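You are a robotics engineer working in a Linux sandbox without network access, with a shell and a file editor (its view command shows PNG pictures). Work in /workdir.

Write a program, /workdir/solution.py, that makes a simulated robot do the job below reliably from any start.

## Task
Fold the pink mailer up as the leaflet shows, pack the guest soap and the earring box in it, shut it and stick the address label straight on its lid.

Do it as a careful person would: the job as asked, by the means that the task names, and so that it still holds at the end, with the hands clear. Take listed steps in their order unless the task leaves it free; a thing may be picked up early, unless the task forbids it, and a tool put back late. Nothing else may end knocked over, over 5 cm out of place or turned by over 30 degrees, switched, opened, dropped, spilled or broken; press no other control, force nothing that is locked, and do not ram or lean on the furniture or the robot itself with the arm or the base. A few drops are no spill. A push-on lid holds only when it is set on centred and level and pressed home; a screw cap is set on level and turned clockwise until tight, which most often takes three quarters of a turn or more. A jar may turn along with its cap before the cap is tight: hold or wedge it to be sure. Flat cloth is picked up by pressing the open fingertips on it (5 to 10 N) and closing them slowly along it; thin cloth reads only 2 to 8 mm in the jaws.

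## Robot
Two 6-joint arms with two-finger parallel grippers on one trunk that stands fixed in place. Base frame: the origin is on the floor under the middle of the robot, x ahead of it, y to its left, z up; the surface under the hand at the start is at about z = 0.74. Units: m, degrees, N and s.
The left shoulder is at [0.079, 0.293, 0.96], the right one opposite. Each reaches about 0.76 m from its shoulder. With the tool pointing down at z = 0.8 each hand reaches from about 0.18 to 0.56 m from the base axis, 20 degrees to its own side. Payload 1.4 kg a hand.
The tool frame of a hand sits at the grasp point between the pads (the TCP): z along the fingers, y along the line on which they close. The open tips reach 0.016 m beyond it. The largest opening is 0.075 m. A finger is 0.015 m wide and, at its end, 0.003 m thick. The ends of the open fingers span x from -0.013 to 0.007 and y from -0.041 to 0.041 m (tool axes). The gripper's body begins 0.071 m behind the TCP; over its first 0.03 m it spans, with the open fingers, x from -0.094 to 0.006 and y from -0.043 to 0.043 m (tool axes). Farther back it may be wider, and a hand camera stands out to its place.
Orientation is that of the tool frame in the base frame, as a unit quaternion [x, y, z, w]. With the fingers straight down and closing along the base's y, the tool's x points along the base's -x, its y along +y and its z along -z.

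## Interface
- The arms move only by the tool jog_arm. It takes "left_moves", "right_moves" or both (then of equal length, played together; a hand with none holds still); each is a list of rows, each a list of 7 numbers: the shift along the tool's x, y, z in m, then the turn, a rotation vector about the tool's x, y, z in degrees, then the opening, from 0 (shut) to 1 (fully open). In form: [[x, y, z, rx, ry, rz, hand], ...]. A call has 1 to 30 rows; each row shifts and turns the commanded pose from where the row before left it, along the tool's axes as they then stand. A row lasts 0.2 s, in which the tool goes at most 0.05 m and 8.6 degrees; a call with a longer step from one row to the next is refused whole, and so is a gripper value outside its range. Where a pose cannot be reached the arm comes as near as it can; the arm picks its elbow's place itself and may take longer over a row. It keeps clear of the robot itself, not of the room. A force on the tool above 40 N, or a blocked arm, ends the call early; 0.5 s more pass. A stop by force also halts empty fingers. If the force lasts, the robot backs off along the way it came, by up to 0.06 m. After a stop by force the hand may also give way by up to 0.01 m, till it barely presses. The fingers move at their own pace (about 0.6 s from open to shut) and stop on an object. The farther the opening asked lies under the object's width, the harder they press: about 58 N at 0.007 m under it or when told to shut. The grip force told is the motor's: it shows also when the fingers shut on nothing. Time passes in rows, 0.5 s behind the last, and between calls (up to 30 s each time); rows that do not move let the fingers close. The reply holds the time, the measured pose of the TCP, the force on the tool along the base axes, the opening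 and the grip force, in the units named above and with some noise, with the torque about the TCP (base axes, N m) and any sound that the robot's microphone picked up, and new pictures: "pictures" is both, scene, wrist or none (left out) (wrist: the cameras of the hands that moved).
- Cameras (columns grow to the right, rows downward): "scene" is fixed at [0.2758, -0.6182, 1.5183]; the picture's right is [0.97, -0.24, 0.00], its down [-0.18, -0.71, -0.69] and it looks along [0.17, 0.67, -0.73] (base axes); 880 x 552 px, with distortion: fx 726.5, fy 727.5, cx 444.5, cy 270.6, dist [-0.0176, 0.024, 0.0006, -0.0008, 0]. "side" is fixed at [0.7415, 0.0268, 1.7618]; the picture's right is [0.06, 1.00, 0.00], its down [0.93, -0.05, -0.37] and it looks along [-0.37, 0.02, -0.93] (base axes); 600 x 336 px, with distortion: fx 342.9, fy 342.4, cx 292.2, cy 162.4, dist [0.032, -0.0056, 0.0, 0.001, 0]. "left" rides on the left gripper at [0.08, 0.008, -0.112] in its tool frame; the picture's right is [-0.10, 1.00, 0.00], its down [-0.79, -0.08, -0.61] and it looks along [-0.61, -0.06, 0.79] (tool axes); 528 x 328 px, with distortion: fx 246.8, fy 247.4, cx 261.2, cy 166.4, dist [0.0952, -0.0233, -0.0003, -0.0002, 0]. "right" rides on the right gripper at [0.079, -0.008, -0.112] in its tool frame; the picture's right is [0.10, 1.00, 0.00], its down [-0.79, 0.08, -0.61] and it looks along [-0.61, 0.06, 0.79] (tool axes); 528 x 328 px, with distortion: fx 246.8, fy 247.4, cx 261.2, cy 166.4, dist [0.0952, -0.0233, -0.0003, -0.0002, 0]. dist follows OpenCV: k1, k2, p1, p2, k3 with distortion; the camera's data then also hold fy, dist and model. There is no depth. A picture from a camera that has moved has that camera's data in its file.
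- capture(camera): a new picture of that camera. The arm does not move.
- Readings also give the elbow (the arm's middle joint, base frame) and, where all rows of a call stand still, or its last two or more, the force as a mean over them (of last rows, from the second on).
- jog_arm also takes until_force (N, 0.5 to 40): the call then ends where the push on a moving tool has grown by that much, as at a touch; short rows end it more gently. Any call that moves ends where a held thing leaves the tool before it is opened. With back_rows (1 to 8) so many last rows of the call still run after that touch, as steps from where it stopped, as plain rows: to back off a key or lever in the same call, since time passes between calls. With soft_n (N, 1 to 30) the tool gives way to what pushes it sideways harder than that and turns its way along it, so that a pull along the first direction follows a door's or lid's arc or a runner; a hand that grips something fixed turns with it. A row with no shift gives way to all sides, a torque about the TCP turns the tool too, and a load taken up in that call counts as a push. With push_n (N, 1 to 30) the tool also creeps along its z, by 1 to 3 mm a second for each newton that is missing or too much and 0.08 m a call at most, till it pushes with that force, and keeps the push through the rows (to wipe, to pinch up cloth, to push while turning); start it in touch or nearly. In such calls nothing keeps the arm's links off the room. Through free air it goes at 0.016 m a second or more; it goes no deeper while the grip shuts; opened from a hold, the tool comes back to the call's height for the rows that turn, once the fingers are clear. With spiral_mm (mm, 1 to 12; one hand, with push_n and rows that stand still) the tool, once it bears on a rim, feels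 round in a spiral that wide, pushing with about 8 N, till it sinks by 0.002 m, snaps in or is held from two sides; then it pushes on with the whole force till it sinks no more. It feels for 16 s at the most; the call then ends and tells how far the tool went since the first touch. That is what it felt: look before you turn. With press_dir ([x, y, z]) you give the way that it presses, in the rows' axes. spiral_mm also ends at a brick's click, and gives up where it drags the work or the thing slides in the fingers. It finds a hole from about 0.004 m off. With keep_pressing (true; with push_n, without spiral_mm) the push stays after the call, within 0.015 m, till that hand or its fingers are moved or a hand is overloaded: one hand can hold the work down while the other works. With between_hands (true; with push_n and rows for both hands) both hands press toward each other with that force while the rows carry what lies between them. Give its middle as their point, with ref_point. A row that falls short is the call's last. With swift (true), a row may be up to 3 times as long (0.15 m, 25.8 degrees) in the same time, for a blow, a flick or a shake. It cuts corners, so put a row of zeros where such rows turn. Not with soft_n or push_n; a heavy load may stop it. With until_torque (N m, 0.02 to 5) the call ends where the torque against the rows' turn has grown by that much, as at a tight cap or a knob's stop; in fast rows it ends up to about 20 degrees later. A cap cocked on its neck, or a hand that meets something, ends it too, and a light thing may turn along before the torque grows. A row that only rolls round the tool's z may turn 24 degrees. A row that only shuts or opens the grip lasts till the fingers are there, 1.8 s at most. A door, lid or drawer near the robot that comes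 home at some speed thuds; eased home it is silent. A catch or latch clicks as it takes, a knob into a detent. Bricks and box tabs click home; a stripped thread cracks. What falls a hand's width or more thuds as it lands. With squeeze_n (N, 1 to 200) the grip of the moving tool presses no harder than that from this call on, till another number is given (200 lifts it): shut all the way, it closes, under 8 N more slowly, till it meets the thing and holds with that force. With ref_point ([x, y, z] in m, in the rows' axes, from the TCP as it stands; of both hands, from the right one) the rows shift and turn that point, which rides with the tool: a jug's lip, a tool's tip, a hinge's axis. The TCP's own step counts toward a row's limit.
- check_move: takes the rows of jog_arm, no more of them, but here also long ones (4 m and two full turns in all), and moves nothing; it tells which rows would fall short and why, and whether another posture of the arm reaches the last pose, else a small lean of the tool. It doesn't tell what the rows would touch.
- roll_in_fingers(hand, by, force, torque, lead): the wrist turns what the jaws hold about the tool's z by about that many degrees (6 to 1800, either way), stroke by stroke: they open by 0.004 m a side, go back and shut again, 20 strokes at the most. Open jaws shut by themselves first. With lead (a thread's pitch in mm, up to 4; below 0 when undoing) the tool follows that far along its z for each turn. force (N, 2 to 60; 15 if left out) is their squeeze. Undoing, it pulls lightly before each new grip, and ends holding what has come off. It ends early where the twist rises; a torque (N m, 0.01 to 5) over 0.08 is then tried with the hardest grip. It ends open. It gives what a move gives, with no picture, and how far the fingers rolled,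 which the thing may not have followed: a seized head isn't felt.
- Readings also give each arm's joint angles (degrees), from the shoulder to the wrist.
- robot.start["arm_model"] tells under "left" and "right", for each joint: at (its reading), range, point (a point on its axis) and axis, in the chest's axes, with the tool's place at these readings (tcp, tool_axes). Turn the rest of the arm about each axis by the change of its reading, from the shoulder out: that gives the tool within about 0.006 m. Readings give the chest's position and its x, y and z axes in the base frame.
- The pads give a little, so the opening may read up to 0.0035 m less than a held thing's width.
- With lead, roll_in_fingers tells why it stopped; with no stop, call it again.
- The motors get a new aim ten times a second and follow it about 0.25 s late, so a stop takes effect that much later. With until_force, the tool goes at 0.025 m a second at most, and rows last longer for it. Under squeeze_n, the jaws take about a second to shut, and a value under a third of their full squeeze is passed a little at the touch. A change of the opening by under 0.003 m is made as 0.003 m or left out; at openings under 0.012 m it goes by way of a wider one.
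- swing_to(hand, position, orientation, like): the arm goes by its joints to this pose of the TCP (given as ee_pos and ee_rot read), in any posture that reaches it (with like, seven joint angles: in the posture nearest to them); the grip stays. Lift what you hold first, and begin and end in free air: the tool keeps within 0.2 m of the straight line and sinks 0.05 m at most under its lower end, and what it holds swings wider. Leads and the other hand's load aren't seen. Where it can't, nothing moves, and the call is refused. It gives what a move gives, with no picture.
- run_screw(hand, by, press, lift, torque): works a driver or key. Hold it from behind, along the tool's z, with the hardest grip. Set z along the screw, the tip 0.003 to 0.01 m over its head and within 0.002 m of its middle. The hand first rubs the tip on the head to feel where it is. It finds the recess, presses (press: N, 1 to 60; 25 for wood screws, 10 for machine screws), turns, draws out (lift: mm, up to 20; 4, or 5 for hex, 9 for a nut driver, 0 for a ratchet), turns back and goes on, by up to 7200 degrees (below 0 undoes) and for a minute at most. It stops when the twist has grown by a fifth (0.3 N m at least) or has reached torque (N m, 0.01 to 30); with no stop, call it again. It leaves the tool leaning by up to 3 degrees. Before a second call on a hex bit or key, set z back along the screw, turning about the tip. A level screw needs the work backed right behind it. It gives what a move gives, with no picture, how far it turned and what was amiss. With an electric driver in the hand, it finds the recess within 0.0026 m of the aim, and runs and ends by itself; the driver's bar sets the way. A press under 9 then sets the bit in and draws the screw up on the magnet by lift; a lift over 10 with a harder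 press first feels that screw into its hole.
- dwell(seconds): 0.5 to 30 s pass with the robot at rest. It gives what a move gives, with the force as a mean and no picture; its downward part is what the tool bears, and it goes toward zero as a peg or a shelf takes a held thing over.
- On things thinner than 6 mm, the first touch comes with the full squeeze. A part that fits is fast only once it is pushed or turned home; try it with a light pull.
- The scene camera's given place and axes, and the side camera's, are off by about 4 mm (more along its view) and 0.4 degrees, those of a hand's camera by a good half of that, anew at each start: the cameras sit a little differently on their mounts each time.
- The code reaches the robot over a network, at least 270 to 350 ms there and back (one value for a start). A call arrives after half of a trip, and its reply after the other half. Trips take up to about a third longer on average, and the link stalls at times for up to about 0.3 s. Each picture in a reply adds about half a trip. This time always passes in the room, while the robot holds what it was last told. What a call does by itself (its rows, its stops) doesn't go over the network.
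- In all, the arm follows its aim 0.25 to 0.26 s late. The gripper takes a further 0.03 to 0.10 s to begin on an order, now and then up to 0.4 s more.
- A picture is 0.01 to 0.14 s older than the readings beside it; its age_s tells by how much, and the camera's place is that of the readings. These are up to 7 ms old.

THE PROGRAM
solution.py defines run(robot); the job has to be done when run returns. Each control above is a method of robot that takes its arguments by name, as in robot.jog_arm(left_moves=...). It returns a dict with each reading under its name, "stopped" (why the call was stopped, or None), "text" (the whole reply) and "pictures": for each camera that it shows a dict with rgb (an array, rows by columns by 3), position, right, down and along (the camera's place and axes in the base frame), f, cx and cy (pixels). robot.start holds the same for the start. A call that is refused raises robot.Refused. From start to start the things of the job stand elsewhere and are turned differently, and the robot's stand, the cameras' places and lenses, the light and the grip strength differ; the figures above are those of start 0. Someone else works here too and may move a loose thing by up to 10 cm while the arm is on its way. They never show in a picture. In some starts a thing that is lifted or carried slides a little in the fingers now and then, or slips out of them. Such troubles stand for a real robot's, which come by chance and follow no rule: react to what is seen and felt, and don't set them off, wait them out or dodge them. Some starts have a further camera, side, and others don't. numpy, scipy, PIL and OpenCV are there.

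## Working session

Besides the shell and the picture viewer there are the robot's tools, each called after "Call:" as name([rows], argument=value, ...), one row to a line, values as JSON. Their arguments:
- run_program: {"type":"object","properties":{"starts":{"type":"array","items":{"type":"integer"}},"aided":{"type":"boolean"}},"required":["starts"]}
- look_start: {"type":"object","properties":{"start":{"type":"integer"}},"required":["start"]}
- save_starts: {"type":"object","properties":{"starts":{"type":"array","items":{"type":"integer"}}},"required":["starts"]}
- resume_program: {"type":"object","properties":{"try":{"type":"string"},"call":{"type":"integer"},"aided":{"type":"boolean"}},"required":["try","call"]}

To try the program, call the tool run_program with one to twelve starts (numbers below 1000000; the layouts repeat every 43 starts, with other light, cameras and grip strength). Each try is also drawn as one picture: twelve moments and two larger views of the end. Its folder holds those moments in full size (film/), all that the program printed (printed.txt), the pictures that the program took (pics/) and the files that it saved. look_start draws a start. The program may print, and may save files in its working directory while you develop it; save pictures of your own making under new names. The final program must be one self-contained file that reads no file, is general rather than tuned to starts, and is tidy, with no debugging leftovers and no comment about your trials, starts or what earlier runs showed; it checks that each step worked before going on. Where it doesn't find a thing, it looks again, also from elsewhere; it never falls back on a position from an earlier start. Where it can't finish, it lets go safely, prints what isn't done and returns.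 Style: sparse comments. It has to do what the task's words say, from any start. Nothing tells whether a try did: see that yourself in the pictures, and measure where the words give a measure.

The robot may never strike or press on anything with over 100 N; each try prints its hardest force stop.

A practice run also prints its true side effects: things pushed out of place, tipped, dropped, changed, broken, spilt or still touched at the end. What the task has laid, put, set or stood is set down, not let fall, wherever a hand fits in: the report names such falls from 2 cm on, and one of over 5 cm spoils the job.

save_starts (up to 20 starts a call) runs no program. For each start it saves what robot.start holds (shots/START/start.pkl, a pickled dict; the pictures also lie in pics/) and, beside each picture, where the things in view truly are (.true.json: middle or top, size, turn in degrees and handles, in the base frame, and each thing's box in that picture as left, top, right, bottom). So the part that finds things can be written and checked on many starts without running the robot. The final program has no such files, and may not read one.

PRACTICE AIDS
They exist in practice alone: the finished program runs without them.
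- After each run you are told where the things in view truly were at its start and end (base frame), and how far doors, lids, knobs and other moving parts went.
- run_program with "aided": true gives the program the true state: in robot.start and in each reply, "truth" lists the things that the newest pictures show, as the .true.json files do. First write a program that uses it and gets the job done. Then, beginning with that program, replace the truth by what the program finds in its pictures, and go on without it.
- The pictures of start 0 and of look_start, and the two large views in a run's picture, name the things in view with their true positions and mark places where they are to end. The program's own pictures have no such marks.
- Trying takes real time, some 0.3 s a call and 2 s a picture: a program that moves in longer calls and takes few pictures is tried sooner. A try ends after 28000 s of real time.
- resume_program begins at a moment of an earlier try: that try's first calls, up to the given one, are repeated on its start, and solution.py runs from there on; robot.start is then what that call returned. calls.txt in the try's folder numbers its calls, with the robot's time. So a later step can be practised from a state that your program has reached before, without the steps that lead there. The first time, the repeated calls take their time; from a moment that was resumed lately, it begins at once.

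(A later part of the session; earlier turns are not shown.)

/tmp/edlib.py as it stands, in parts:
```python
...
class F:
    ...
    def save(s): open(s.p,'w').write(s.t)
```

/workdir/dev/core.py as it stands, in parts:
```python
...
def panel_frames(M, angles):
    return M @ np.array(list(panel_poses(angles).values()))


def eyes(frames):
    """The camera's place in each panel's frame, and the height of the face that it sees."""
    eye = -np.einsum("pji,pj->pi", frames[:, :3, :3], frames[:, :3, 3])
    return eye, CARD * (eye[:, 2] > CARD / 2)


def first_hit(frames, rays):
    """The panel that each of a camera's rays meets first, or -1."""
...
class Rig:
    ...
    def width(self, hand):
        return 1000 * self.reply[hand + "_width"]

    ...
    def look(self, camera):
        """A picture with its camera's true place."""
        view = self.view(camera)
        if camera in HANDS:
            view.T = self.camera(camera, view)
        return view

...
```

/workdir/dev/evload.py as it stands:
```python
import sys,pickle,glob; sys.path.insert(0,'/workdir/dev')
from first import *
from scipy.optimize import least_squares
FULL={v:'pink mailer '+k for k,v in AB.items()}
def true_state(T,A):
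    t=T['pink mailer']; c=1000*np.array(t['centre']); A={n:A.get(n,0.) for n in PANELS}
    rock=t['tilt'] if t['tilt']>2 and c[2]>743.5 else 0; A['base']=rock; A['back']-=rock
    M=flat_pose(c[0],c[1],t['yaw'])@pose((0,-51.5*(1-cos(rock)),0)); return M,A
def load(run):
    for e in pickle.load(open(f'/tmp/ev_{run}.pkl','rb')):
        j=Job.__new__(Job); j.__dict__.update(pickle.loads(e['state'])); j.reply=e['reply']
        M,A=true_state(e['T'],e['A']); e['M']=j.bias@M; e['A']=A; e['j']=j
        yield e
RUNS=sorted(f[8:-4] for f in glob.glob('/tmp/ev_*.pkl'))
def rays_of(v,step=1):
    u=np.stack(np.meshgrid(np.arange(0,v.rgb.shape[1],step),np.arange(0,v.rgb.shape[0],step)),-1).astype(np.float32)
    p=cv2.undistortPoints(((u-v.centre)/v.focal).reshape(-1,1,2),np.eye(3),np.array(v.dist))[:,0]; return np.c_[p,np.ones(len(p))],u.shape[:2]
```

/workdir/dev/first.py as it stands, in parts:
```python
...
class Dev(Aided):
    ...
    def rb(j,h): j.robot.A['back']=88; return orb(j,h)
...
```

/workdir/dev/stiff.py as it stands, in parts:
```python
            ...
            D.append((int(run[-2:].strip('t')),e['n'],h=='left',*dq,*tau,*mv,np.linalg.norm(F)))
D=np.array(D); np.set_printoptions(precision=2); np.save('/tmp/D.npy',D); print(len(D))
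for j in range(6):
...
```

```bash
cd /workdir; sed -n 521,1000p dev/job.py
```

```text
        for squeeze, roll in ((14, 7), (10, 0)):
            self.open_on_side(stroke, 32)
            self.shut_on_side(stroke, squeeze)
            if self.stroke_side(stroke, squeeze, roll):
                return True
        return False

    def let_go(self, stroke, gap=30):
        stroke.to(rows=1).to(gap=gap).wait(1)
        self.run(stroke.by(vec(0, -16, 75), step=25), pictures="wrist")

    def build_walls(self):
        hold = self.raise_back("right")
        self.trim_front("left")
        self.trim_back(hold.rebase(True))
        left = self.roll_side("left")
        self.locate()
        if self.angles["left wall"] < 78:
            raise Trouble("a side wall did not come up")
        self.turn_back(hold, max(1, 91 - self.angles["back"]), 2, 16)
        self.run(hold.wait(1), pictures="wrist")
        locked = self.lock_side(left)
        self.let_go(hold)
        self.locate()
        right = self.roll_side("right")
        self.lock_side(right)
        if not locked:
            self.clicks = 0
            self.open_on_side(left, 21)
            self.lock_side(left)
        self.let_go(left, 24)
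        self.run(self.aside("left"), pictures="wrist")
        self.locate()
        self.haul(right.rebase(True), self.place_for(*CLOSING))
        self.let_go(right, 24)

    def in_panel(self, name):
        return panel_poses(self.angles)[name]

    def lid_axes(self, hand, lean):
        """Tool axes that close across the standing lid, with the fingers leaning in from the hand's side."""
        s = SIDE[hand]
        return self.in_panel("lid")[:3, :3] @ facing(vec(-s * sin(lean), -cos(lean), 0), vec(-s, 1, 0))

    def hold_lid(self, hand):
        s, F = SIDE[hand], self.in_panel("lid")
        way = [(at(F, (s * x, y, 1.5)), self.lid_axes(hand, lean), 44)
               for x, y, lean in ((152, 200, 48), (108, 168, 52), (64, 154, 68))]
        stroke = Stroke(self, hand, way[0][1], gap=44).arrive(way[0][0], 140)
        stroke.to(*way[1], step=20).to(*way[2], step=20)
        self.run(stroke.to(gap=0).wait(1), squeeze_n=200, pictures="wrist")
        return stroke, [(None, None, 40), *way[1::-1]]

    def fold_over(self, hand, holder, hinge, out, lean, push, reach):
        """One finger sweeps a flap of the standing lid round its crease, then the two pinch it flat."""
        F = self.in_panel("lid")
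        along = lambda angle: F[:3, :3] @ (out * cos(angle) + Z * sin(angle))

        def key(angle, radius, gap):
            R = rot(X * np.interp(angle, (-12, 70), (18, 0))) @ self.lid_axes(hand, np.interp(angle, (75, 140), (50, lean)))
            return at(F, (*hinge, CARD / 2)) + radius * along(angle), R, gap

        p, R, _ = key(-24, 76, 0)
        stroke = Stroke(self, hand, R, F[:3, 2]).arrive(p, 110).to(*key(-36, 44, 0), step=18)
        for angle, radius, gap, share in ((-12, 36, 0, 0.3), (8, 35, 18, 0.6), (30, 36, 34, 0.9), (51, reach, 50, 1)):
            stroke.to(*key(angle, radius, gap), force=share * push * along(90))
        self.brace(holder, stroke.wait(1), 0.8)
        self.run(stroke, holder)
        self.chase(stroke, holder, 11)
        ahead = stroke.force
        for angle, radius, gap, share in ((72, (reach + 36) / 2, 56, 0.8), (92, 37, 58, 0.5), (110, 37, 56, 0.2), (125, 37, 48, 0)):
            stroke.to(*key(angle, radius, gap), force=share * ahead - push * (1 - share) * along(0))
        self.brace(holder, stroke, 0.8)
        self.run(stroke, holder, pictures="wrist")
        stroke.to(*key(150, 35, 24), force=-0.4 * push * along(0))
        self.brace(holder, stroke, 1)
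        stroke.gap = 0
        self.run(stroke.to(*key(175, 34, 0), rows=2).wait(2), holder.to(rows=2), squeeze_n=200, pictures="wrist")
        return stroke, [key(*k) for k in ((140, 34, 32), (105, 36, 46), (70, 42, 52), (28, 82, 52))]

    def leave(self, stroke, way):
        for key in way:
            stroke.to(*key, step=18)
        self.run(stroke, pictures="wrist")

    def fold_tuck(self):
        holder, way_out = self.hold_lid("left")
        self.locate()
        stroke, way = self.fold_over("right", holder, (30, 212.1), Y, 55, 5.5, 44)
        self.leave(holder, way_out)
        if self.width("right") > 4:
            # The longer a crease is held flat, the less it springs back.
            for _ in range(self.HOLD):
                self.reply = self.robot.dwell(seconds=20)
        self.leave(stroke, way)

    def fold_wings(self):
        holder, way_out = self.hold_lid("left")
        self.locate()
        right, right_out = self.fold_over("right", holder, (82.1, 148), X, 70, 3, 36)
        self.leave(holder, way_out)
        self.locate()
        self.leave(*self.fold_over("left", right, (-82.1, 148), -X, 70, 3, 36))
        self.leave(right, right_out)

    def shut_lid(self, hand):
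        """Pinches lid and tuck flap together, steers the flap in behind the front wall and presses the lid home."""
        s, R = SIDE[hand], upright(-SIDE[hand] * X, 30)

        def astride(lid, gap, tuck=114):
            tilt = rot(X * max(0, lid - 32))
            return at(panel_poses({"back": 90, "lid": lid, "tuck": tuck})["tuck"], (s * 50, 252, 0)) + tilt[:, 1] * gap / 2, tilt @ R

        thrust = lambda lid: 3.5 * vec(0, sin(lid), -cos(lid))
        lid, self.clicks = self.angles["lid"] + self.angles["back"] - 90, 0
        p, axes = astride(lid, 52)
        stroke = Stroke(self, hand, axes, gap=52).arrive(p + 48 * Z, 200)
        self.run(stroke.to(p, step=10).wait(1), pictures="wrist")
        for angle in np.arange(lid, max(lid, 30) + 1, 6):
            stroke.to(*astride(angle, 52, np.interp(angle, (0, 14, 30), (122, 124, 118))), force=thrust(angle))
        self.run(stroke.wait(1), pictures="wrist")
        stroke.gap = 0
        self.run(stroke.wait(4), squeeze_n=9)
        for angle in (36, 42, 48, 53, 58, 62, 66):
            stroke.to(*astride(angle, 40), force=thrust(angle), step=9)
        self.run(stroke.wait(1), pictures="wrist")
        stroke.finger, stroke.gap = np.sign(stroke.R[1, 1]), self.width(hand)
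        p = stroke.rebase().p
        for share, tilt, gap, force in ((0.1, 20, stroke.gap + 5, 3), (0.25, 8, 52, 4), (0.45, 6, 66, 5), (0.9, 6, 66, 9)):
            stroke.to(p + share * vec(0, -8, LID - p[2]), rot(X * tilt) @ R, gap, -force * Z, step=7)
        self.run(stroke, pictures="wrist")
        self.run(stroke.to(vec(p[0], p[1] - 8, LID), force=-20 * Z, rows=4).wait(1), squeeze_n=200, pictures="wrist")
        self.locate()
        if not self.clicked():
            press = self.pin(OTHER[hand], (-s * 52, -35, LID), 20, 110, lean=33, tilt=0)
            self.run(press.wait(2), pictures="wrist")
            self.run(press.to(rows=2).by(40 * Z, step=20), pictures="wrist")
        self.run(stroke.to(rows=2).by(15 * Z, step=5).by(50 * Z, step=20), pictures="wrist")

    def press_lid(self):
        """Presses a lid whose flaps are in home along its front edge."""
        on_lid = lambda lid, x: at(panel_poses({"back": 90, "lid": lid})["lid"], (x, 198, 0))
        lid = min(90, self.angles["lid"] + self.angles["back"] - 90)
        pins = [self.pin(hand, on_lid(lid, 52 * s), 0, 130, lean=33, tilt=0, above=20, down=False) for hand, s in SIDE.items()]
        for pin, s in zip(pins, SIDE.values()):
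            for angle in np.linspace(lid, 90, 4):
                pin.to(on_lid(angle, 52 * s), force=-3 * Z, step=8)
            pin.to(force=-22 * Z, rows=4).wait(2)
        self.run(*pins, pictures="wrist")
        self.run(*(pin.to(rows=2).by(15 * Z, step=5).by(40 * Z, step=20) for pin in pins), pictures="wrist")

    def close_lid(self):
        return self.press_lid() if self.angles["lid"] > 58 and self.angles["tuck"] > 80 else self.shut_lid("left")

    def grips(self, name, leans, skews=(0,)):
        """Frames on a thing (the jaws close along X) and leans with which the left hand reaches it."""
        width, length, _ = THINGS[name]
        others = [P[:3, 3] for other, P in self.things.items() if other != name]
        for skew, lean in itertools.product(skews, leans):
            frames = [self.things[name] @ pose(R=rot(Z * (turn + skew))) for turn in range(0, 360, 90 if width == length else 180)]
            crowding = lambda F: sum(max(0, 50 - np.linalg.norm(at(F, (x, 4, 0)) - p)) for p in others for x in (-42, 42))
            for F in sorted(frames, key=lambda F: abs(wrap(yaw_of(F) + 120)) + 8 * crowding(F)):
                if self.reaches("left", *(placed(F, (0, 4, z), upright(Y, lean)) for z in (6, 60)), room=10):
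                    yield F, lean

    def take(self, name, leans, skews=(0,)):
        """Picks a thing up a little. Returns the stroke and the hand's lean."""
        stroke = None
        for _ in range(4):
            F, lean = next(self.grips(name, leans, skews), (None, None))
            if F is None:
                raise Unreachable(f"the {name} is out of reach")
            stroke = Stroke(self, "left", upright(Y, lean), gap=OPEN, frame=F).arrive((0, 4, 42), 42 if stroke else 100)
            self.run(stroke.wait(1), pictures="wrist")
            before = self.things[name]
            self.spot(name)
            if np.linalg.norm((inv(before) @ self.things[name])[:2, 3]) < 8:
                break
        stroke.frame = self.things[name] @ inv(before) @ F
        self.run(stroke.to((0, 4, 30)).to((0, 4, 6)).wait(1), pictures="wrist")
        stroke.gap = 0
        self.run(stroke.wait(6), squeeze_n=13)
        self.check_hold(name, self.run(stroke.by(Z * 30).wait(1), pictures="wrist"))
        return stroke, lean

    def check_hold(self, name, kept):
        if not kept or abs(self.width("left") - THINGS[name][0] - 2) > 8:
            raise Trouble(f"the {name} is not in the fingers")

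    def put(self, name, stroke, height):
        self.check_hold(name, self.run(stroke.to((0, 4, height + 16), step=14).to((0, 4, height + 6), force=-2 * Z, step=5).wait(1)))
        self.run(stroke.to(gap=self.width("left") + 10, rows=1).wait(3))
        self.things[name] = stroke.M

    def in_the_way(self, P, way):
        shapes = [np.array(panel[3], np.float32) for panel in PANELS.values()]
        points = [tuple(at(inv(M), P[:3, 3])[:2]) for M in way]
        return max(cv2.pointPolygonTest(shape, p, True) for shape in shapes for p in points) > -62

    def park(self, name, way):
        """Sets a thing down where the blank will not touch it and where it can be taken for packing."""
        others = [P[:3, 3] for other, P in self.things.items() if other != name]
        spots = [flat_pose(x, y, 0) for y in (330, 365, 400, 435, 470) for x in (390, 440, 490, 540)]
        spot = min(spots, key=lambda P: 100 * self.in_the_way(P, way) + sum(max(0, 105 - np.linalg.norm(P[:3, 3] - p)) for p in others))
        stroke, lean = self.take(name, (10, 20, 0, 30, 40, 50), (0, 15, -15, 30, -30))
        for F in (spot @ pose(R=rot(Z * yaw)) for yaw in (-110, -90, -135, -70, -160, -45)):
            if self.reaches("left", *(placed(F, (0, 4, z), upright(Y, a)) for z in (6, 60) for a in (lean, PACK_LEAN)), room=10):
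                break
        else:
            F = stroke.M
        stroke = Stroke(self, "left", stroke.R, frame=F).arrive((0, 4, 36), 36)
        self.put(name, stroke, 0)
        self.run(stroke.by(Z * 45, step=23), squeeze_n=200)

    def pack(self, name):
        self.run(self.away("right"))
        if not any(self.grips(name, [PACK_LEAN])):
            self.park(name, [self.M])
        stroke, _ = self.take(name, [PACK_LEAN])
        x = THINGS[name][2]
        stroke = Stroke(self, "left", stroke.R, frame=self.M @ pose((x, 5, 0))).arrive((-195 - x, 0, 38), 36)
        self.check_hold(name, self.run(stroke.by(Z * 44, step=22), pictures="wrist"))
        self.locate()
        stroke.frame = self.M @ pose((x, 5, 0))
        self.check_hold(name, self.run(stroke.to((0, -10, 82), step=35).to((0, 4, 76)).wait(1), pictures="wrist"))
        self.put(name, stroke, CARD)
        self.run(stroke.to((0, -6, 80), step=20).by(vec(0, -45, 25), step=26), squeeze_n=200, pictures="wrist")

    def intrusion(self, P):
        """How deep points lie in the feeder or the leaflet."""
        F, L = at(inv(self.feeder), P), at(inv(self.leaflet), P)
        feeder = np.minimum(60 - abs(F[..., 0]), 68 - abs(F[..., 1] - 41))
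        return np.maximum(feeder, np.minimum(200 - abs(L[..., 0]), L[..., 1]))

    def place_for(self, zone, least, turn):
        """The place within both arms' reach, near the middle, at which the zone stays clear."""
        places = [flat_pose(x, y, turn - 90) for x in range(least, 441, 5) for y in range(-40, 131, 10) if x + 0.8 * y < 505]
        remote = lambda x, y: np.hypot(x - 402, y - 10) / 7 + 0.6 * max(0, 388 - x)
        return min(places, key=lambda M: remote(*M[:2, 3]) + max(0, self.intrusion(at(M, zone)).max() + 12))

    def way_to(self, goal, cell=20, notch=7.5):
        """Poses of the flat blank from here to the goal, on which it brushes against as little as possible."""
        steps = np.arange(-8, 10), np.arange(-17, 15), np.arange(0, 360, notch)
        x, y, yaw = goal[0, 3] + cell * steps[0], goal[1, 3] + cell * steps[1], yaw_of(goal) + steps[2]
        turned = np.array([OUTLINE[::5, 0] @ rot(Z * a).T for a in yaw])
        toll = np.full((len(x), len(y), len(yaw)), 1e6)
        for i, j in itertools.product(range(1, len(x) - 1), range(1, len(y) - 1)):
            P = turned + (x[i], y[j], TABLE)
            depth = np.maximum(self.intrusion(P), 80 - P[..., 0]).max(1)
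            remote = max(0, np.hypot(x[i] - 60, abs(y[j]) + 212) - 575) + max(0, min(goal[0, 3], self.M[0, 3]) - 20 - x[i])
            toll[i, j] = np.maximum(depth + 20, 0) ** 2 / 300 + remote / 15
        length = np.linalg.norm(np.indices((3, 3, 3)) - 1, axis=0)
        cost = np.full(toll.shape, 1e9)
        cost[8, 17, 0] = 0
        for _ in range(60):
            cost = np.minimum(cost, grey_erosion(cost, structure=-length, mode="wrap") + toll)
        node = (np.clip(abs(x - self.M[0, 3]).argmin(), 1, len(x) - 2), np.clip(abs(y - self.M[1, 3]).argmin(), 1, len(y) - 2),
                int(np.round((yaw_of(self.M) - yaw_of(goal)) / notch)))
        track = [node]
        while cost[node[0], node[1], node[2] % len(yaw)] > 0:
            near = cost[node[0] - 1:node[0] + 2, node[1] - 1:node[1] + 2].take(node[2] + np.arange(-1, 2), 2, mode="wrap") + length
            near[1, 1, 1] = np.inf
            node = tuple(np.add(node, np.unravel_index(near.argmin(), near.shape)) - 1)
            track.append(node)
        track = np.array([(x[i], y[j], yaw_of(goal) + k * notch) for i, j, k in track])
        track[0] = *self.M[:2, 3], track[0, 2] + wrap(yaw_of(self.M) - track[0, 2])
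        for _ in range(3):
            track[1:-1] = (track[:-2] + track[1:-1] + track[2:]) / 3
        return [flat_pose(*node) for node in track]

    def slide(self, way, pads, presses, lean):
        """Two fingertips press on the mailer at the pads and take it through the places in way."""
        strokes = []
        for (hand, s), p, press in zip(SIDE.items(), pads, presses):
            R = self.slide_axes(hand, [at(M, p) for M in (self.M, *way)], lean)
            strokes.append(Stroke(self, hand, self.M[:3, :3].T @ R).arrive(p - 14 * unit(press), 90 + p[2] / 2))
            strokes[-1].to(p + 3 * unit(press), force=press / 2, step=6).wait(1)
        self.run(*strokes)
        for stroke, p, press in zip(strokes, pads, presses):
            if press[2]:
                stroke.touched(CARD)
            for T in inv(self.M) @ np.array(way):
                lead = (1.5 - 0.3 * press[2]) * unit((at(T, p) - stroke.p) * (1, 1, 0) + 1e-6)
                stroke.to(at(T, p), force=lead + T[:3, :3] @ press, step=15)
        self.run(*(stroke.wait(1) for stroke in strokes))
        for stroke, press in zip(strokes, presses):
            stroke.stay()
            stroke.to(force=press * Z, rows=2).to(rows=2).by(-14 * unit(T[:3, :3] @ press), step=14).by(Z * 25, step=25)
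        self.run(*strokes)
        self.M = way[-1]

    def slide_axes(self, hand, tips, lean):
        far = max(tips, key=lambda t: np.linalg.norm((t - self.arms[hand].points[0])[:2]))
        return self.eased(hand, placed(np.eye(4), far + Z * 30, upright(SIDE[hand] * Y, lean)))[:3, :3]

    def leg(self, way, pads):
        """How many places of the way the hands can follow with their fingertips on these pads."""
        for count, M in enumerate([self.M, *way]):
            left, right = tips = at(M, pads)
            spans = [np.linalg.norm((tip - self.arms[hand].points[0])[:2]) for hand, tip in zip(HANDS, tips)]
            if left[1] - right[1] < 165 or tips[:, 0].min() < 235 or max(spans) > 600 or min(spans) < 230:
                return count - 1
        return len(way)

    def bring_blank(self):
        way = self.way_to(self.work)
        for name in THINGS:
            if self.in_the_way(self.things[name], way[1:] + [self.work]):
                self.park(name, way)
                self.clear()
        way = way[1:] or [self.work]
        pairs = [np.array(pair) for pair in itertools.permutations(PADS, 2) if np.linalg.norm(pair[0] - pair[1]) > 270]
        pads = max(pairs, key=lambda pads: self.leg(way, pads) + np.ptp(at(self.M, pads)[:, 1]) / 800 + np.linalg.norm(pads[0] - pads[1]) / 800)
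        if self.leg(way, pads) < 1:
            raise Unreachable("the blank is out of reach")
        self.slide(way[:self.leg(way, pads)], pads, [-7 * Z] * 2, 12)

    def bring_box(self, goal):
        turn, shift = np.clip(wrap(yaw_of(goal) - yaw_of(self.M)), -60, 60), goal[:3, 3] - self.M[:3, 3]
        count = int(max(abs(turn) / 5, np.linalg.norm(shift) / 12, 2))
        self.slide([pose(self.M[:3, 3] + s * shift, rot(Z * s * turn) @ self.M[:3, :3])
                    for s in np.arange(1, count + 1) / count], [vec(s * 97, 0, 48) for s in (-1, 1)], [4 * X, -4 * X], 28)

    def survey(self):
        """Looks over the table with both hands' cameras for the things, the label and the leaflet."""
        views = []
        for x, lean in ((310, 0), (380, 27)):
            paths = {h: self.cross(h, self.eased(h, placed(flat_pose(x, -s * 250, -90), (0, 0, 230), upright(Y, lean))), TABLE + 140)
                     for h, s in SIDE.items()}
            self.play(paths, rest=1, pictures="both")
            views += [self.look(h) for h in HANDS]
        grid = table_grid((760, 0), 330, 6, 0)
        seen = sum(evidence(view, "paper", grid) * (evidence(view, "card", grid) < 0) for view in views)
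        _, M = match(np.clip(seen, -1, 1) * (grid[..., 0] > 540), grid, [rectangle(200, 40)], range(-105, -74, 3), 30)
        self.leaflet = M @ pose(-40 * Y)
        return views

    def until(self, done, step, *args, tries=3):
        """Repeats a step till it is seen to have worked."""
        why = "it did not take"
        for _ in range(tries):
            if done():
                return
            try:
                step(*args)
            except Trouble as trouble:
                why = self.note(trouble)
            self.clear()
        if not done():
            raise Trouble(f"{step.__name__.replace('_', ' ')} failed: {why}")

    def bent(self, name, angle):
        return lambda: self.angles[name] > angle

    def keep_square(self, shift=25, turn=7):
        if self.astray(self.work, shift, turn):
            self.until(lambda: not self.astray(self.work, shift, turn), self.square, tries=2)

    def arrange(self):
        self.work = self.place_for(*CREASING)
        ready = lambda: not self.astray(self.work, 28, 10) and not any(self.in_the_way(P, [self.work]) for P in self.things.values())
        self.until(ready, self.bring_blank, tries=7)

    def make_creases(self):
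        for hand in HANDS[::-1]:
            self.until(self.bent(hand + " back ear", 70), self.fold_back_ear, hand, tries=4)
            self.keep_square(35, 12)
        self.until(self.bent("back", 13), self.crease_back, "right")
        self.until(self.bent("front", 78), self.fold_front, "left", tries=4)
        self.keep_square()
        for hand in HANDS:
            self.until(self.bent(hand + " front ear", 70), self.fold_front_ear, hand)
        self.keep_square()
        for hand in HANDS:
            self.until(self.bent(hand + " wall", 15), self.crease_side, hand)

    def label_plan(self):
        """Tool axes that reach the label's free edge, and a place for the mailer where they reach its lid."""
        grips = itertools.product((15, 22, 30, 38, 46, 54), range(-60, 61, 15), (1, -1))
        places = list(itertools.product((410, 450, 490), (0, -45, 45), range(-75, 76, 15), (23, 31)))
        places.sort(key=lambda p: p[0] + abs(p[1]) + 2 * abs(p[2] + 5) + 20 * p[3])
        places[:0] = [(*self.M[:2, 3], yaw_of(self.M) + 90, slope) for slope in (23, 31)]
        for pitch, turn, side in sorted(grips, key=lambda g: g[0] + 0.4 * abs(g[1])):
            grip = lambda pitch: rot(-X * pitch) @ rot(Z * turn) @ facing(Y, side * X)
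            if not self.reaches("right", *(placed(self.feeder, p, grip(pitch)) for p in label_way(grip(pitch), FEEDER)), room=8):
                continue
            for x, y, yaw, slope in places:
                M = flat_pose(x, y, yaw - 90)
                poses = [placed(M @ LABEL_PLACE, p, grip(slope)) for p in label_way(grip(slope), LID)]
                if self.intrusion(at(M, BOX_RIM)).max() < -25 and self.reaches("right", *poses, room=20) \
                        and self.label_pin(M @ LABEL_PLACE, poses)[0] > 36:
                    return grip(pitch), grip(slope), M
        raise Unreachable("the label is out of reach")

    def label_pin(self, F, others):
        """The room, place and axes with which the left hand best holds the label down beside the right one."""
        best = (-np.inf, None, None)
        for x, heading, lean in itertools.product((-28, 0, 28), (-65, -35), (30, 40)):
            p, R = vec(x, 22, LID), F[:3, :3].T @ facing(leaning((-Y, lean), (X, -5)), rot(Z * heading) @ X)
            poses = [placed(F, p + z * Z, R) for z in (0, 45)]
            if self.reaches("left", *poses):
                room = min(self.apart(P, T) for P in poses for T in others[:2])
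                best = max(best, (room, p, R), key=lambda b: b[0])
                if best[0] > 44:
                    break
        return best

    def away(self, hand):
        T = inv(self.M) @ self.eased(hand, placed(flat_pose(350, -SIDE[hand] * 340, -90), Z * 170, upright(unit((-SIDE[hand], 0.6, 0)), 15)))
        return Stroke(self, hand, T[:3, :3], gap=OPEN).arrive(at(T, TIP), 130)

    def take_label(self, R):
        """Pinches a corner of the label and lifts it off the feeder."""
        high = self.feeder[:3, :3].T @ self.eased("right", placed(self.feeder, (0, -10, 140), upright(Y, 10)))[:3, :3]
        self.run(Stroke(self, "right", high, gap=OPEN, frame=self.feeder).arrive((0, -10, 140), 130).wait(1), self.away("left"), pictures="wrist")
        self.spot_label()
        p, before, _, above = label_way(R, FEEDER)
        stroke = Stroke(self, "right", R, gap=24, frame=self.feeder).arrive(before, 140)
        self.run(stroke.wait(1), pictures="wrist")
        self.run(stroke.to(p, step=8))
        self.run(stroke.to(p + 0.6 * (p - stroke.reached())).wait(1), pictures="wrist")
        stroke.gap = 0
        self.run(stroke.wait(4), squeeze_n=200, pictures="wrist")
        self.run(stroke.by(28 * Z).wait(1), pictures="wrist")
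        self.run(stroke.to(above + 10 * Z), pictures="both")

    def lay_label(self, R):
        F = self.M @ LABEL_PLACE
        p, back, clear, above = label_way(R, LID)
        stroke = Stroke(self, "right", R, frame=F).arrive(above + 10 * Z, 150)
        self.run(stroke.wait(1), pictures="both")
        self.run(stroke.to(p + 22 * Z).wait(1), pictures="wrist")
        self.run(stroke.to(p + 7 * Z, step=5).wait(1), pictures="wrist")
        _, spot, axes = self.label_pin(F, [placed(F, q, R) for q in (p, back, clear)])
        pin = Stroke(self, "left", axes, frame=F).arrive(spot + 40 * Z, 120)
        self.run(pin, pictures="wrist")
        self.run(pin.to(spot + 8 * Z).to(spot, force=-7 * Z, rows=3).wait(1), pictures="wrist")
        self.run(stroke.to(gap=9).by(3 * Z).wait(1), pictures="wrist")
        self.run(stroke.to(back + 10 * Z, step=6), pictures="wrist")
        self.run(pin.to(rows=1).by(Z * 25, step=13), pictures="wrist")
        self.run(self.away("left"))
        self.run(stroke.to(clear, step=20), pictures="both")

    def smooth_label(self):
        self.run(self.away("right"))
        dabs = [at(LABEL_PLACE, (x, y, LID)) for x, y in ((-30, 22), (0, 22), (30, 22), (30, 0), (30, -22), (0, -22), (-30, -22), (-30, 0), (0, 0))]
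        far = max(at(self.M, dabs), key=lambda p: np.linalg.norm(p - self.arms["left"].points[0]))
        R = self.M[:3, :3].T @ self.eased("left", placed(np.eye(4), far + (8, 0, 40), upright(unit((1, -1, 0)), 10)))[:3, :3]
        pin = Stroke(self, "left", R).arrive(dabs[0] + 12 * Z, 110)
        for p in dabs:
            pin.to(p + 10 * Z, step=30).to(p, force=-7 * Z, rows=2).wait(1).to(p + 10 * Z, rows=1)
        self.run(pin.by(40 * Z, step=20), pictures="wrist")
```

```bash
cd /workdir; cat /tmp/evs.py; cat dev/events.py; cat /tmp/edge2.py; python3 - <<'E'
import sys; sys.path.insert(0,'/workdir/dev')
from evload import *
print(RUNS)
for r in RUNS[12:13]+RUNS[14:15]:
    print(r,[(i,e['tag']) for i,e in enumerate(load(r))])
E
```

```text
import sys,pickle,numpy as np,cv2
E=pickle.load(open(f'/tmp/ev_{sys.argv[1]}.pkl','rb')); rows=[]
for i in map(int,sys.argv[2:]):
    e=E[i]; r=[cv2.resize(np.ascontiguousarray(e['reply']['pictures'][c]['rgb']),(317,197),interpolation=cv2.INTER_AREA) for c in('left','right','scene')]
    cv2.putText(r[0],f"{i} {e['tag']}",(3,12),0,.45,(255,255,0),1); rows.append(np.hstack(r))
rows+=[rows[0]*0]*(len(rows)%2); cv2.imwrite('/workdir/out/a.png',np.vstack([np.hstack(rows[i:i+2]) for i in range(0,len(rows),2)])[...,::-1])
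"events(run): the locate moments of a logged try, with pictures, job state and truth"
import sys,pickle,glob; sys.path.insert(0,'/workdir/dev')
from harness import *
def events(run):
    d=f'/workdir/runs/{run}'; L=pickle.load(open(d+'/log.pkl','rb')); S=pickle.load(open(d+'/states.pkl','rb')); out=[]; i=0; last=None; T={}
    while i<len(L):
        e=L[i]
        for t in e.get('truth') or []: T[t['name']]=t
        if not e['tag'].startswith('locate'):
            if 'kw' in e and 'camera' not in e['kw']: last=e
            i+=1; continue
        pics=dict(last.get('pictures') or {}); n0=e['n']-1
        while i<len(L) and L[i]['tag'].startswith('locate'):
            pics.update(L[i]['pictures']); A=L[i]['A']
            for t in L[i].get('truth') or []: T[t['name']]=t
            i+=1
        st=pickle.loads(S[n0]); t=T['pink mailer']
        out.append(dict(n=last['n'],tag=last['tag'].split(':')[0],line=last['tag'],reply=dict(last,pictures=pics,kw=0,truth=0),state=S[n0],A=dict(A),T=dict(T)))
    return out
if __name__=='__main__':
    for d in sorted(glob.glob('/workdir/runs/'+sys.argv[1]+'*')):
        r=d.split('/')[-1]; E=events(r); pickle.dump(E,open(f'/tmp/ev_{r}.pkl','wb')); print(r,len(E),end='; ')
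import sys; sys.path.insert(0,'/workdir/dev')
from harness import *
def table_edge(views):
    x = np.arange(480, 119, -5.0)
    gx, gy = np.meshgrid(x, np.arange(-420, 421, 6.0))
    grid = np.stack([gx, gy, np.full_like(gx, TABLE)], -1)
    votes = np.zeros(len(x))
    for view in views:
        pink, red, light, card = (view.from_above(image, grid) for image in (view.pink, view.red, view.light, view.colour("card")))
        bare = (light > view.dark) & (card < 0)
        sure = bare & (gx > 370) & (pink < -0.15) & (red>0)
        if sure.sum() > 100:
            wood = np.hypot(pink - np.median(pink[sure]), red - np.median(red[sure])) < 0.09
            votes += (bare * np.where(wood, 1, -0.6) - 0.04).sum(0)
    return x[np.cumsum(votes).argmax()]
if __name__=='__main__':
  ims=[];out=[]
  for k in range(43):
    s,T=common.load(k); v=View(s['pictures']['scene'])
    e=table_edge([v]); e2=table_edge([View(s['pictures'][c]) for c in('scene','left','right')])
    gx,gy=np.meshgrid(np.arange(600,-601,-6.),np.arange(480,50,-4.)); g=np.stack([gy,gx,gx*0+740],-1)
    im=np.nan_to_num(v.from_above(v.rgb.astype(np.float32),g)).astype(np.uint8).copy()
    r=int((480-e)/4); im[r,::3]=(255,0,0); r=int((480-e2)/4); im[r,1::6]=(0,0,255)
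    cv2.putText(im,str(k),(2,12),0,.45,(0,0,255),1); ims.append(np.pad(im,((1,1),(1,1),(0,0))))
    out.append(f"{k}:{e:.0f}/{e2:.0f}({1000*T['pink mailer']['centre'][0]-e:.0f})")
  print(*out)
  ims+=[ims[0]*0]*5
  cv2.imwrite('/workdir/out/a.png',np.vstack([np.hstack(ims[i:i+8]) for i in range(0,48,8)])[...,::-1])
['054_start43', '054_start44', '054_start46', '054_start47', '054_start51', '054_start56', '054_start61', '054_start63', '054_start64', '054_start68', '054_start69', '054_start76', '055_start101', '055_start105', '055_start107', '055_start112', '055_start116', '055_start119', '055_start122', '055_start87', '055_start89', '055_start93', '055_start94', '055_start96']
055_start101 [(0, 'calibrate'), (1, 'clear'), (2, 'clear'), (3, 'clear'), (4, 'clear'), (5, 'clear'), (6, 'fold_back_ear'), (7, 'clear'), (8, 'fold_back_ear'), (9, 'clear'), (10, 'haul'), (11, 'clear'), (12, 'fold_front'), (13, 'fold_front'), (14, 'chase'), (15, 'clear'), (16, 'fold_front_ear'), (17, 'clear'), (18, 'fold_front_ear'), (19, 'clear'), (20, 'haul'), (21, 'clear'), (22, 'crease_side'), (23, 'clear'), (24, 'crease_side'), (25, 'clear'), (26, 'raise_back'), (27, 'raise_back'), (28, 'haul'), (29, 'raise_back'), (30, 'trim_front'), (31, 'trim_back'), (32, 'roll_side'), (33, 'let_go'), (34, 'build_walls'), (35, 'haul'), (36, 'clear'), (37, 'pack'), (38, 'clear'), (39, 'clear'), (40, 'pack'), (41, 'clear'), (42, 'clear'), (43, 'hold_lid'), (44, 'clear'), (45, 'clear'), (46, 'hold_lid'), (47, 'leave'), (48, 'clear'), (49, 'clear'), (50, 'shut_lid'), (51, 'settle'), (52, 'clear'), (53, 'clear'), (54, 'clear')]
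055_start107 [(0, 'calibrate'), (1, 'clear'), (2, 'clear'), (3, 'clear'), (4, 'clear'), (5, 'clear'), (6, 'fold_back_ear'), (7, 'clear'), (8, 'fold_back_ear'), (9, 'clear'), (10, 'haul'), (11, 'clear'), (12, 'fold_front'), (13, 'fold_front'), (14, 'chase'), (15, 'clear'), (16, 'fold_front_ear'), (17, 'clear'), (18, 'fold_front_ear'), (19, 'clear'), (20, 'haul'), (21, 'clear'), (22, 'crease_side'), (23, 'clear'), (24, 'crease_side'), (25, 'clear'), (26, 'raise_back'), (27, 'raise_back'), (28, 'raise_back'), (29, 'trim_front'), (30, 'trim_back'), (31, 'roll_side'), (32, 'let_go'), (33, 'build_walls'), (34, 'haul'), (35, 'clear'), (36, 'pack'), (37, 'clear'), (38, 'clear'), (39, 'pack'), (40, 'clear'), (41, 'clear'), (42, 'hold_lid'), (43, 'clear'), (44, 'clear'), (45, 'hold_lid'), (46, 'leave'), (47, 'clear'), (48, 'clear')]
```

```bash
cd /workdir; python3 /tmp/evs.py 055_start101 6 7 12 13 14 15 17 22 26 27 30 31 32 33
```

```text
(no output)
```

View /workdir/out/a.png

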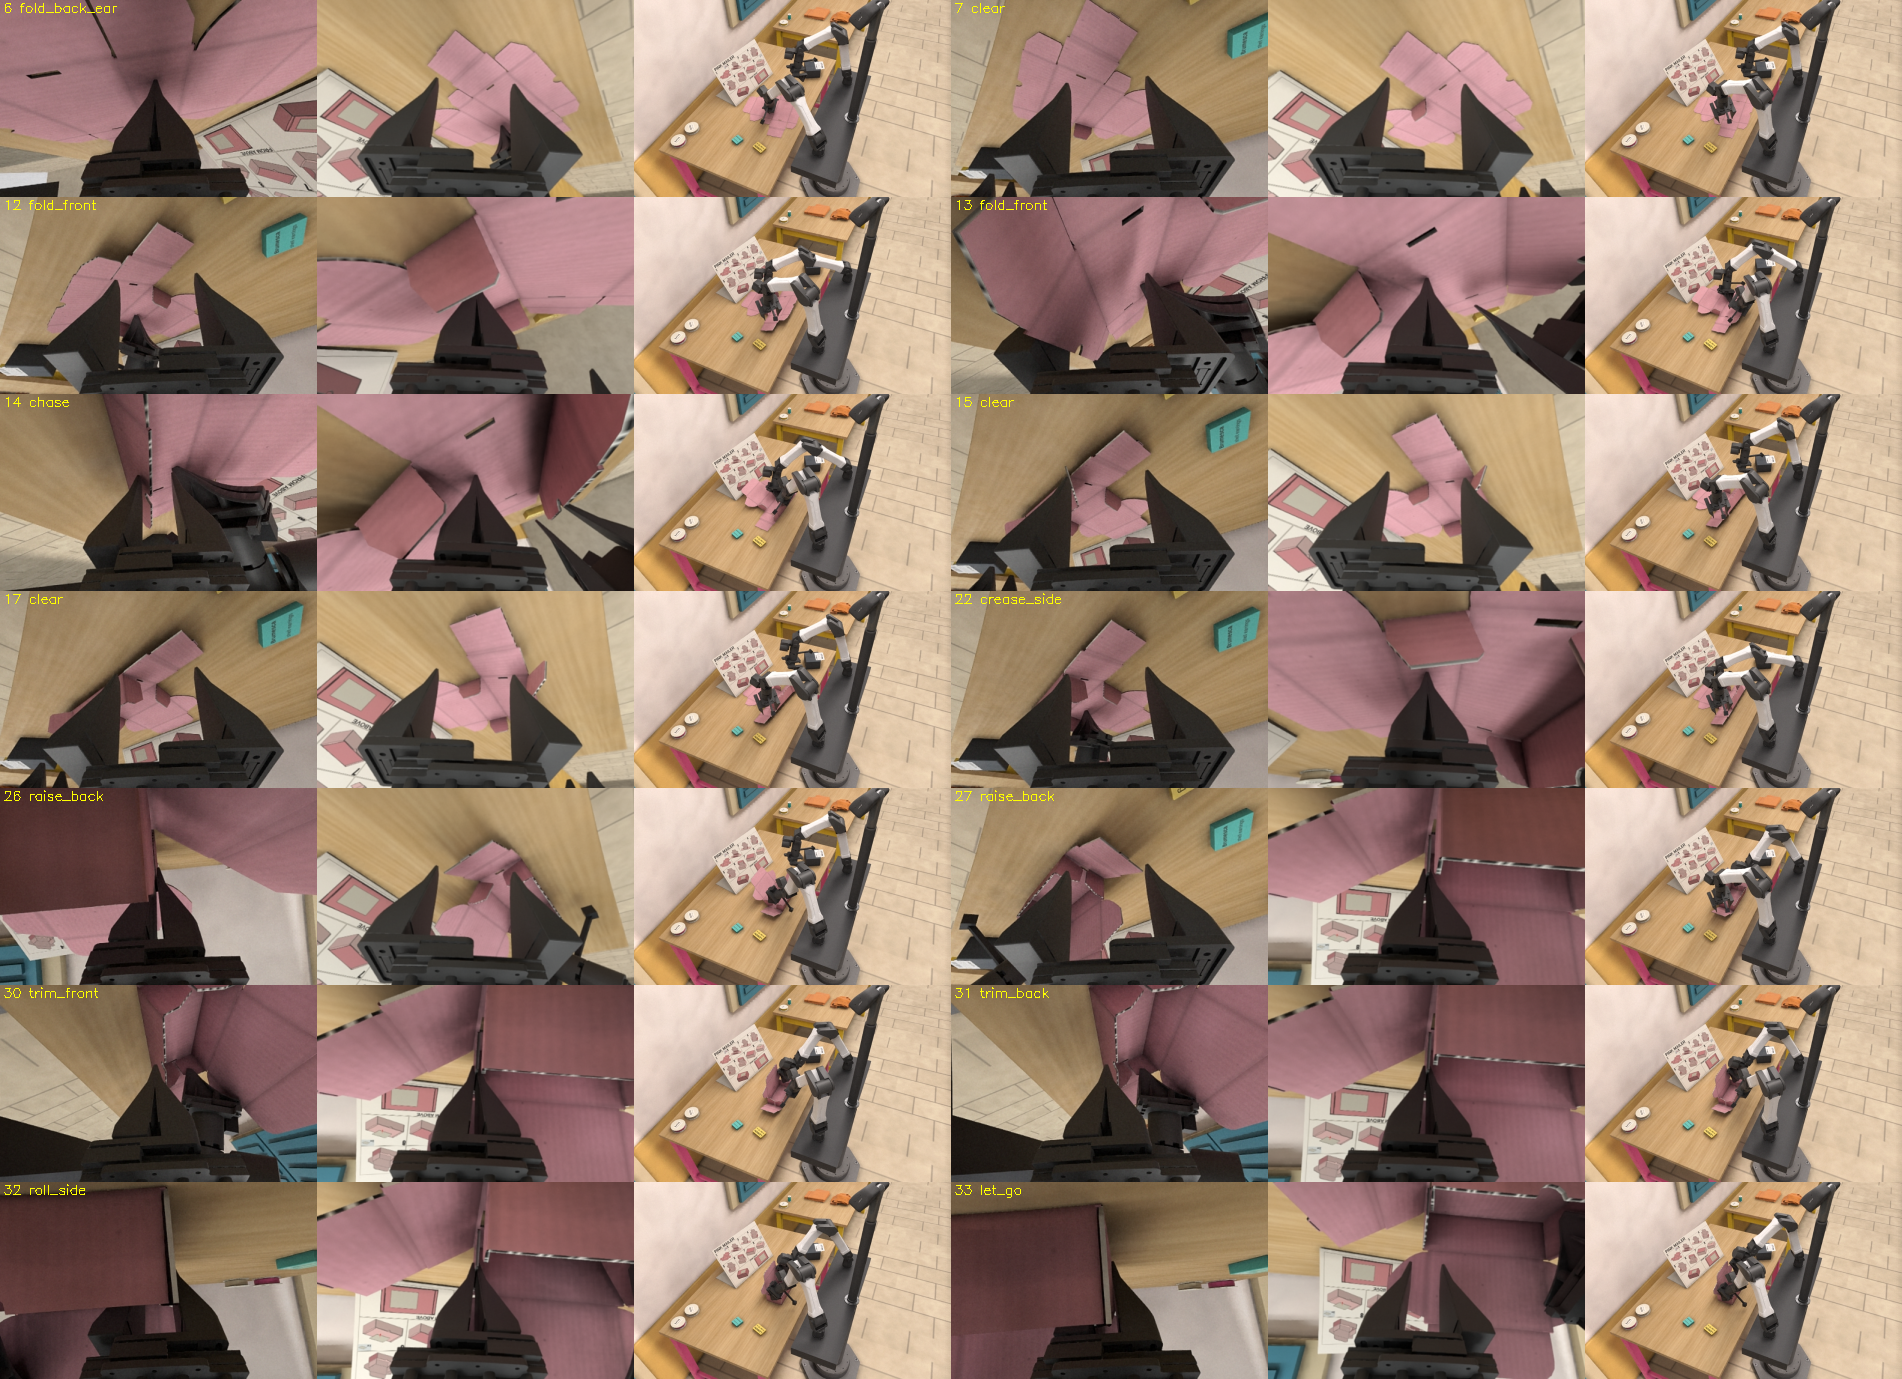

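```bash
cd /workdir; cat > /tmp/st2.py <<'E'
import sys; sys.path.insert(0,'/workdir/dev')
from evload import *
rng=np.random.default_rng(0); D=[]
for ri,run in enumerate(RUNS):
    ref={}
    for i,e in enumerate(load(run)):
        if i and i%2 and i>3: continue
        j=e['j']
        for h in HANDS:
            v=j.look(h); rays,shape=rays_of(v,4); F=inv(v.T)@panel_frames(e['M'],e['A']); hit=first_hit(F,rays).reshape(shape)
            eye,face=eyes(F); cls=np.where(hit<0,0,np.where(face[hit]>0,1,2)).astype(np.uint8)
            k=np.ones((5,5),np.uint8); ok=cv2.erode(cls,k)==cv2.dilate(cls,k)
            f=np.stack([v.red,v.pink,v.log[...,0]],-1)[::4,::4]
            # own gripper: fixed patches
            own=np.zeros(shape,bool); own[-14:,46:86]=True
            upper=np.zeros(shape,bool); upper[:34]=True
            if i==0:
                m=(cls==1)&ok&(v.light[::4,::4]>v.dark); ref[h]=np.median(f[m],0)
                w=(cls==0)&ok&upper&(v.pink[::4,::4]<-.15); print(run[4:],h[0],np.round(100*ref[h]).astype(int),np.round(100*(np.median(f[w],0)-ref[h])).astype(int),end=' | ' if h=='left' else '\n')
            f=f-ref[h]
            if j.width(h)<10:
                own[48:66,63:69]=True
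            elif j.width(h)>70:
                own[50:58,38:44]=True; own[50:58,88:94]=True
            for c,m in((0,(cls==0)&ok&upper),(1,(cls==1)&ok&upper),(2,(cls==2)&ok&upper),(3,own)):
                P=f[m]
                if len(P): P=P[rng.integers(len(P),size=min(len(P)//8+1,60))]; D.append(np.c_[P,np.full(len(P),c),np.full(len(P),ri)])
D=np.concatenate(D); np.save('/tmp/D.npy',D)
ims=[]
for a,b,ra,rb in((0,1,(-.5,.4),(-.6,.2)),(0,2,(-.5,.4),(-2.6,.6)),(1,2,(-.6,.2),(-2.6,.6))):
    im=np.zeros((400,400,3))
    for c,col in enumerate(((.7,.7,0),(1,0,1),(1,0,0),(0,1,1))):
        H=np.histogram2d(D[D[:,3]==c,b],D[D[:,3]==c,a],200,(rb,ra))[0][::-1]; im+=cv2.resize(np.log1p(H)/4.5,(400,400),interpolation=0)[...,None]*col
    im=(np.clip(im,0,1)*255).astype(np.uint8)
    for t in np.arange(-.6,.5,.1):
        x=int((t-ra[0])/(ra[1]-ra[0])*400); cv2.putText(im,f'{t:.1f}',(x-10,395),0,.3,(255,255,255)); im[380:385,np.clip(x,0,399)]=255
    for t in np.arange(-2.6,.6,.1 if b==1 else .2):
        y=int((rb[1]-t)/(rb[1]-rb[0])*400); cv2.putText(im,f'{t:.1f}',(0,y+3),0,.3,(255,255,255))
    ims.append(im)
cv2.imwrite('/workdir/out/a.png',np.hstack(ims)[...,::-1])
E
OMP_NUM_THREADS=1 python3 /tmp/st2.py
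```

```text
start43 l [ 32  -1 544] [-12 -33   2] | start43 r [ 30   2 532] [-12 -35 -12]
start44 l [ 30   5 536] [-11 -34   1] | start44 r [ 25  11 537] [-11 -35  -7]
start46 l [ 29   1 528] [-12 -35  -3] | start46 r [ 24   6 533] [-12 -34  -4]
start47 l [ 28   0 558] [-11 -33  -7] | start47 r [ 32  -3 529] [-12 -35   0]
start51 l [ 30   4 538] [-12 -33  -7] | start51 r [ 33   3 538] [-12 -33  -8]
start56 l [ 20   5 558] [-10 -33 -10] | start56 r [ 29   2 533] [-12 -35   0]
start61 l [ 24   4 530] [-12 -34  -6] | start61 r [ 27   5 532] [-12 -33  -2]
start63 l [ 24  -4 547] [ -9 -31  -1] | start63 r [ 35   3 511] [-13 -33 -22]
start64 l [ 25   9 532] [-12 -34  -8] | start64 r [ 27   8 525] [-12 -33   5]
start68 l [ 26   5 521] [-12 -34  -2] | start68 r [ 28   4 537] [-12 -34  -4]
start69 l [ 30  -3 524] [-13 -33  28] | start69 r [ 30  -4 527] [-12 -35   2]
start76 l [ 33   4 529] [-12 -35 -12] | start76 r [ 32   4 537] [-13 -35  -2]
start101 l [ 29   3 522] [-12 -33 -15] | start101 r [ 27   4 535] [-12 -34  -3]
start105 l [ 28   0 516] [-12 -34  -8] | start105 r [ 29   0 540] [-12 -35  -9]
start107 l [ 32  -4 542] [-12 -35 -10] | start107 r [ 26  -1 523] [-12 -35   3]
start112 l [ 34   1 531] [-11 -34  -4] | start112 r [ 30   3 530] [-12 -34   3]
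start116 l [ 34   1 534] [-12 -34  -7] | start116 r [ 32   2 548] [-12 -35  -5]
start119 l [ 24   4 534] [-11 -31 -12] | start119 r [ 27   5 533] [-12 -35  -2]
start122 l [ 34   0 550] [-12 -33  -9] | start122 r [ 33   3 544] [-12 -34   3]
start87 l [ 24   8 521] [-12 -33   1] | start87 r [ 26   6 530] [-11 -34 -12]
start89 l [ 28   4 528] [-12 -35   2] | start89 r [ 30   2 531] [-12 -34   2]
start93 l [ 33  -1 534] [-12 -34  -5] | start93 r [ 29   4 526] [-11 -36  -8]
start94 l [ 27   5 529] [-12 -34  -7] | start94 r [ 25   7 544] [-11 -34  -7]
start96 l [ 27   4 531] [-12 -34  -9] | start96 r [ 20   8 525] [-12 -34  -9]
```

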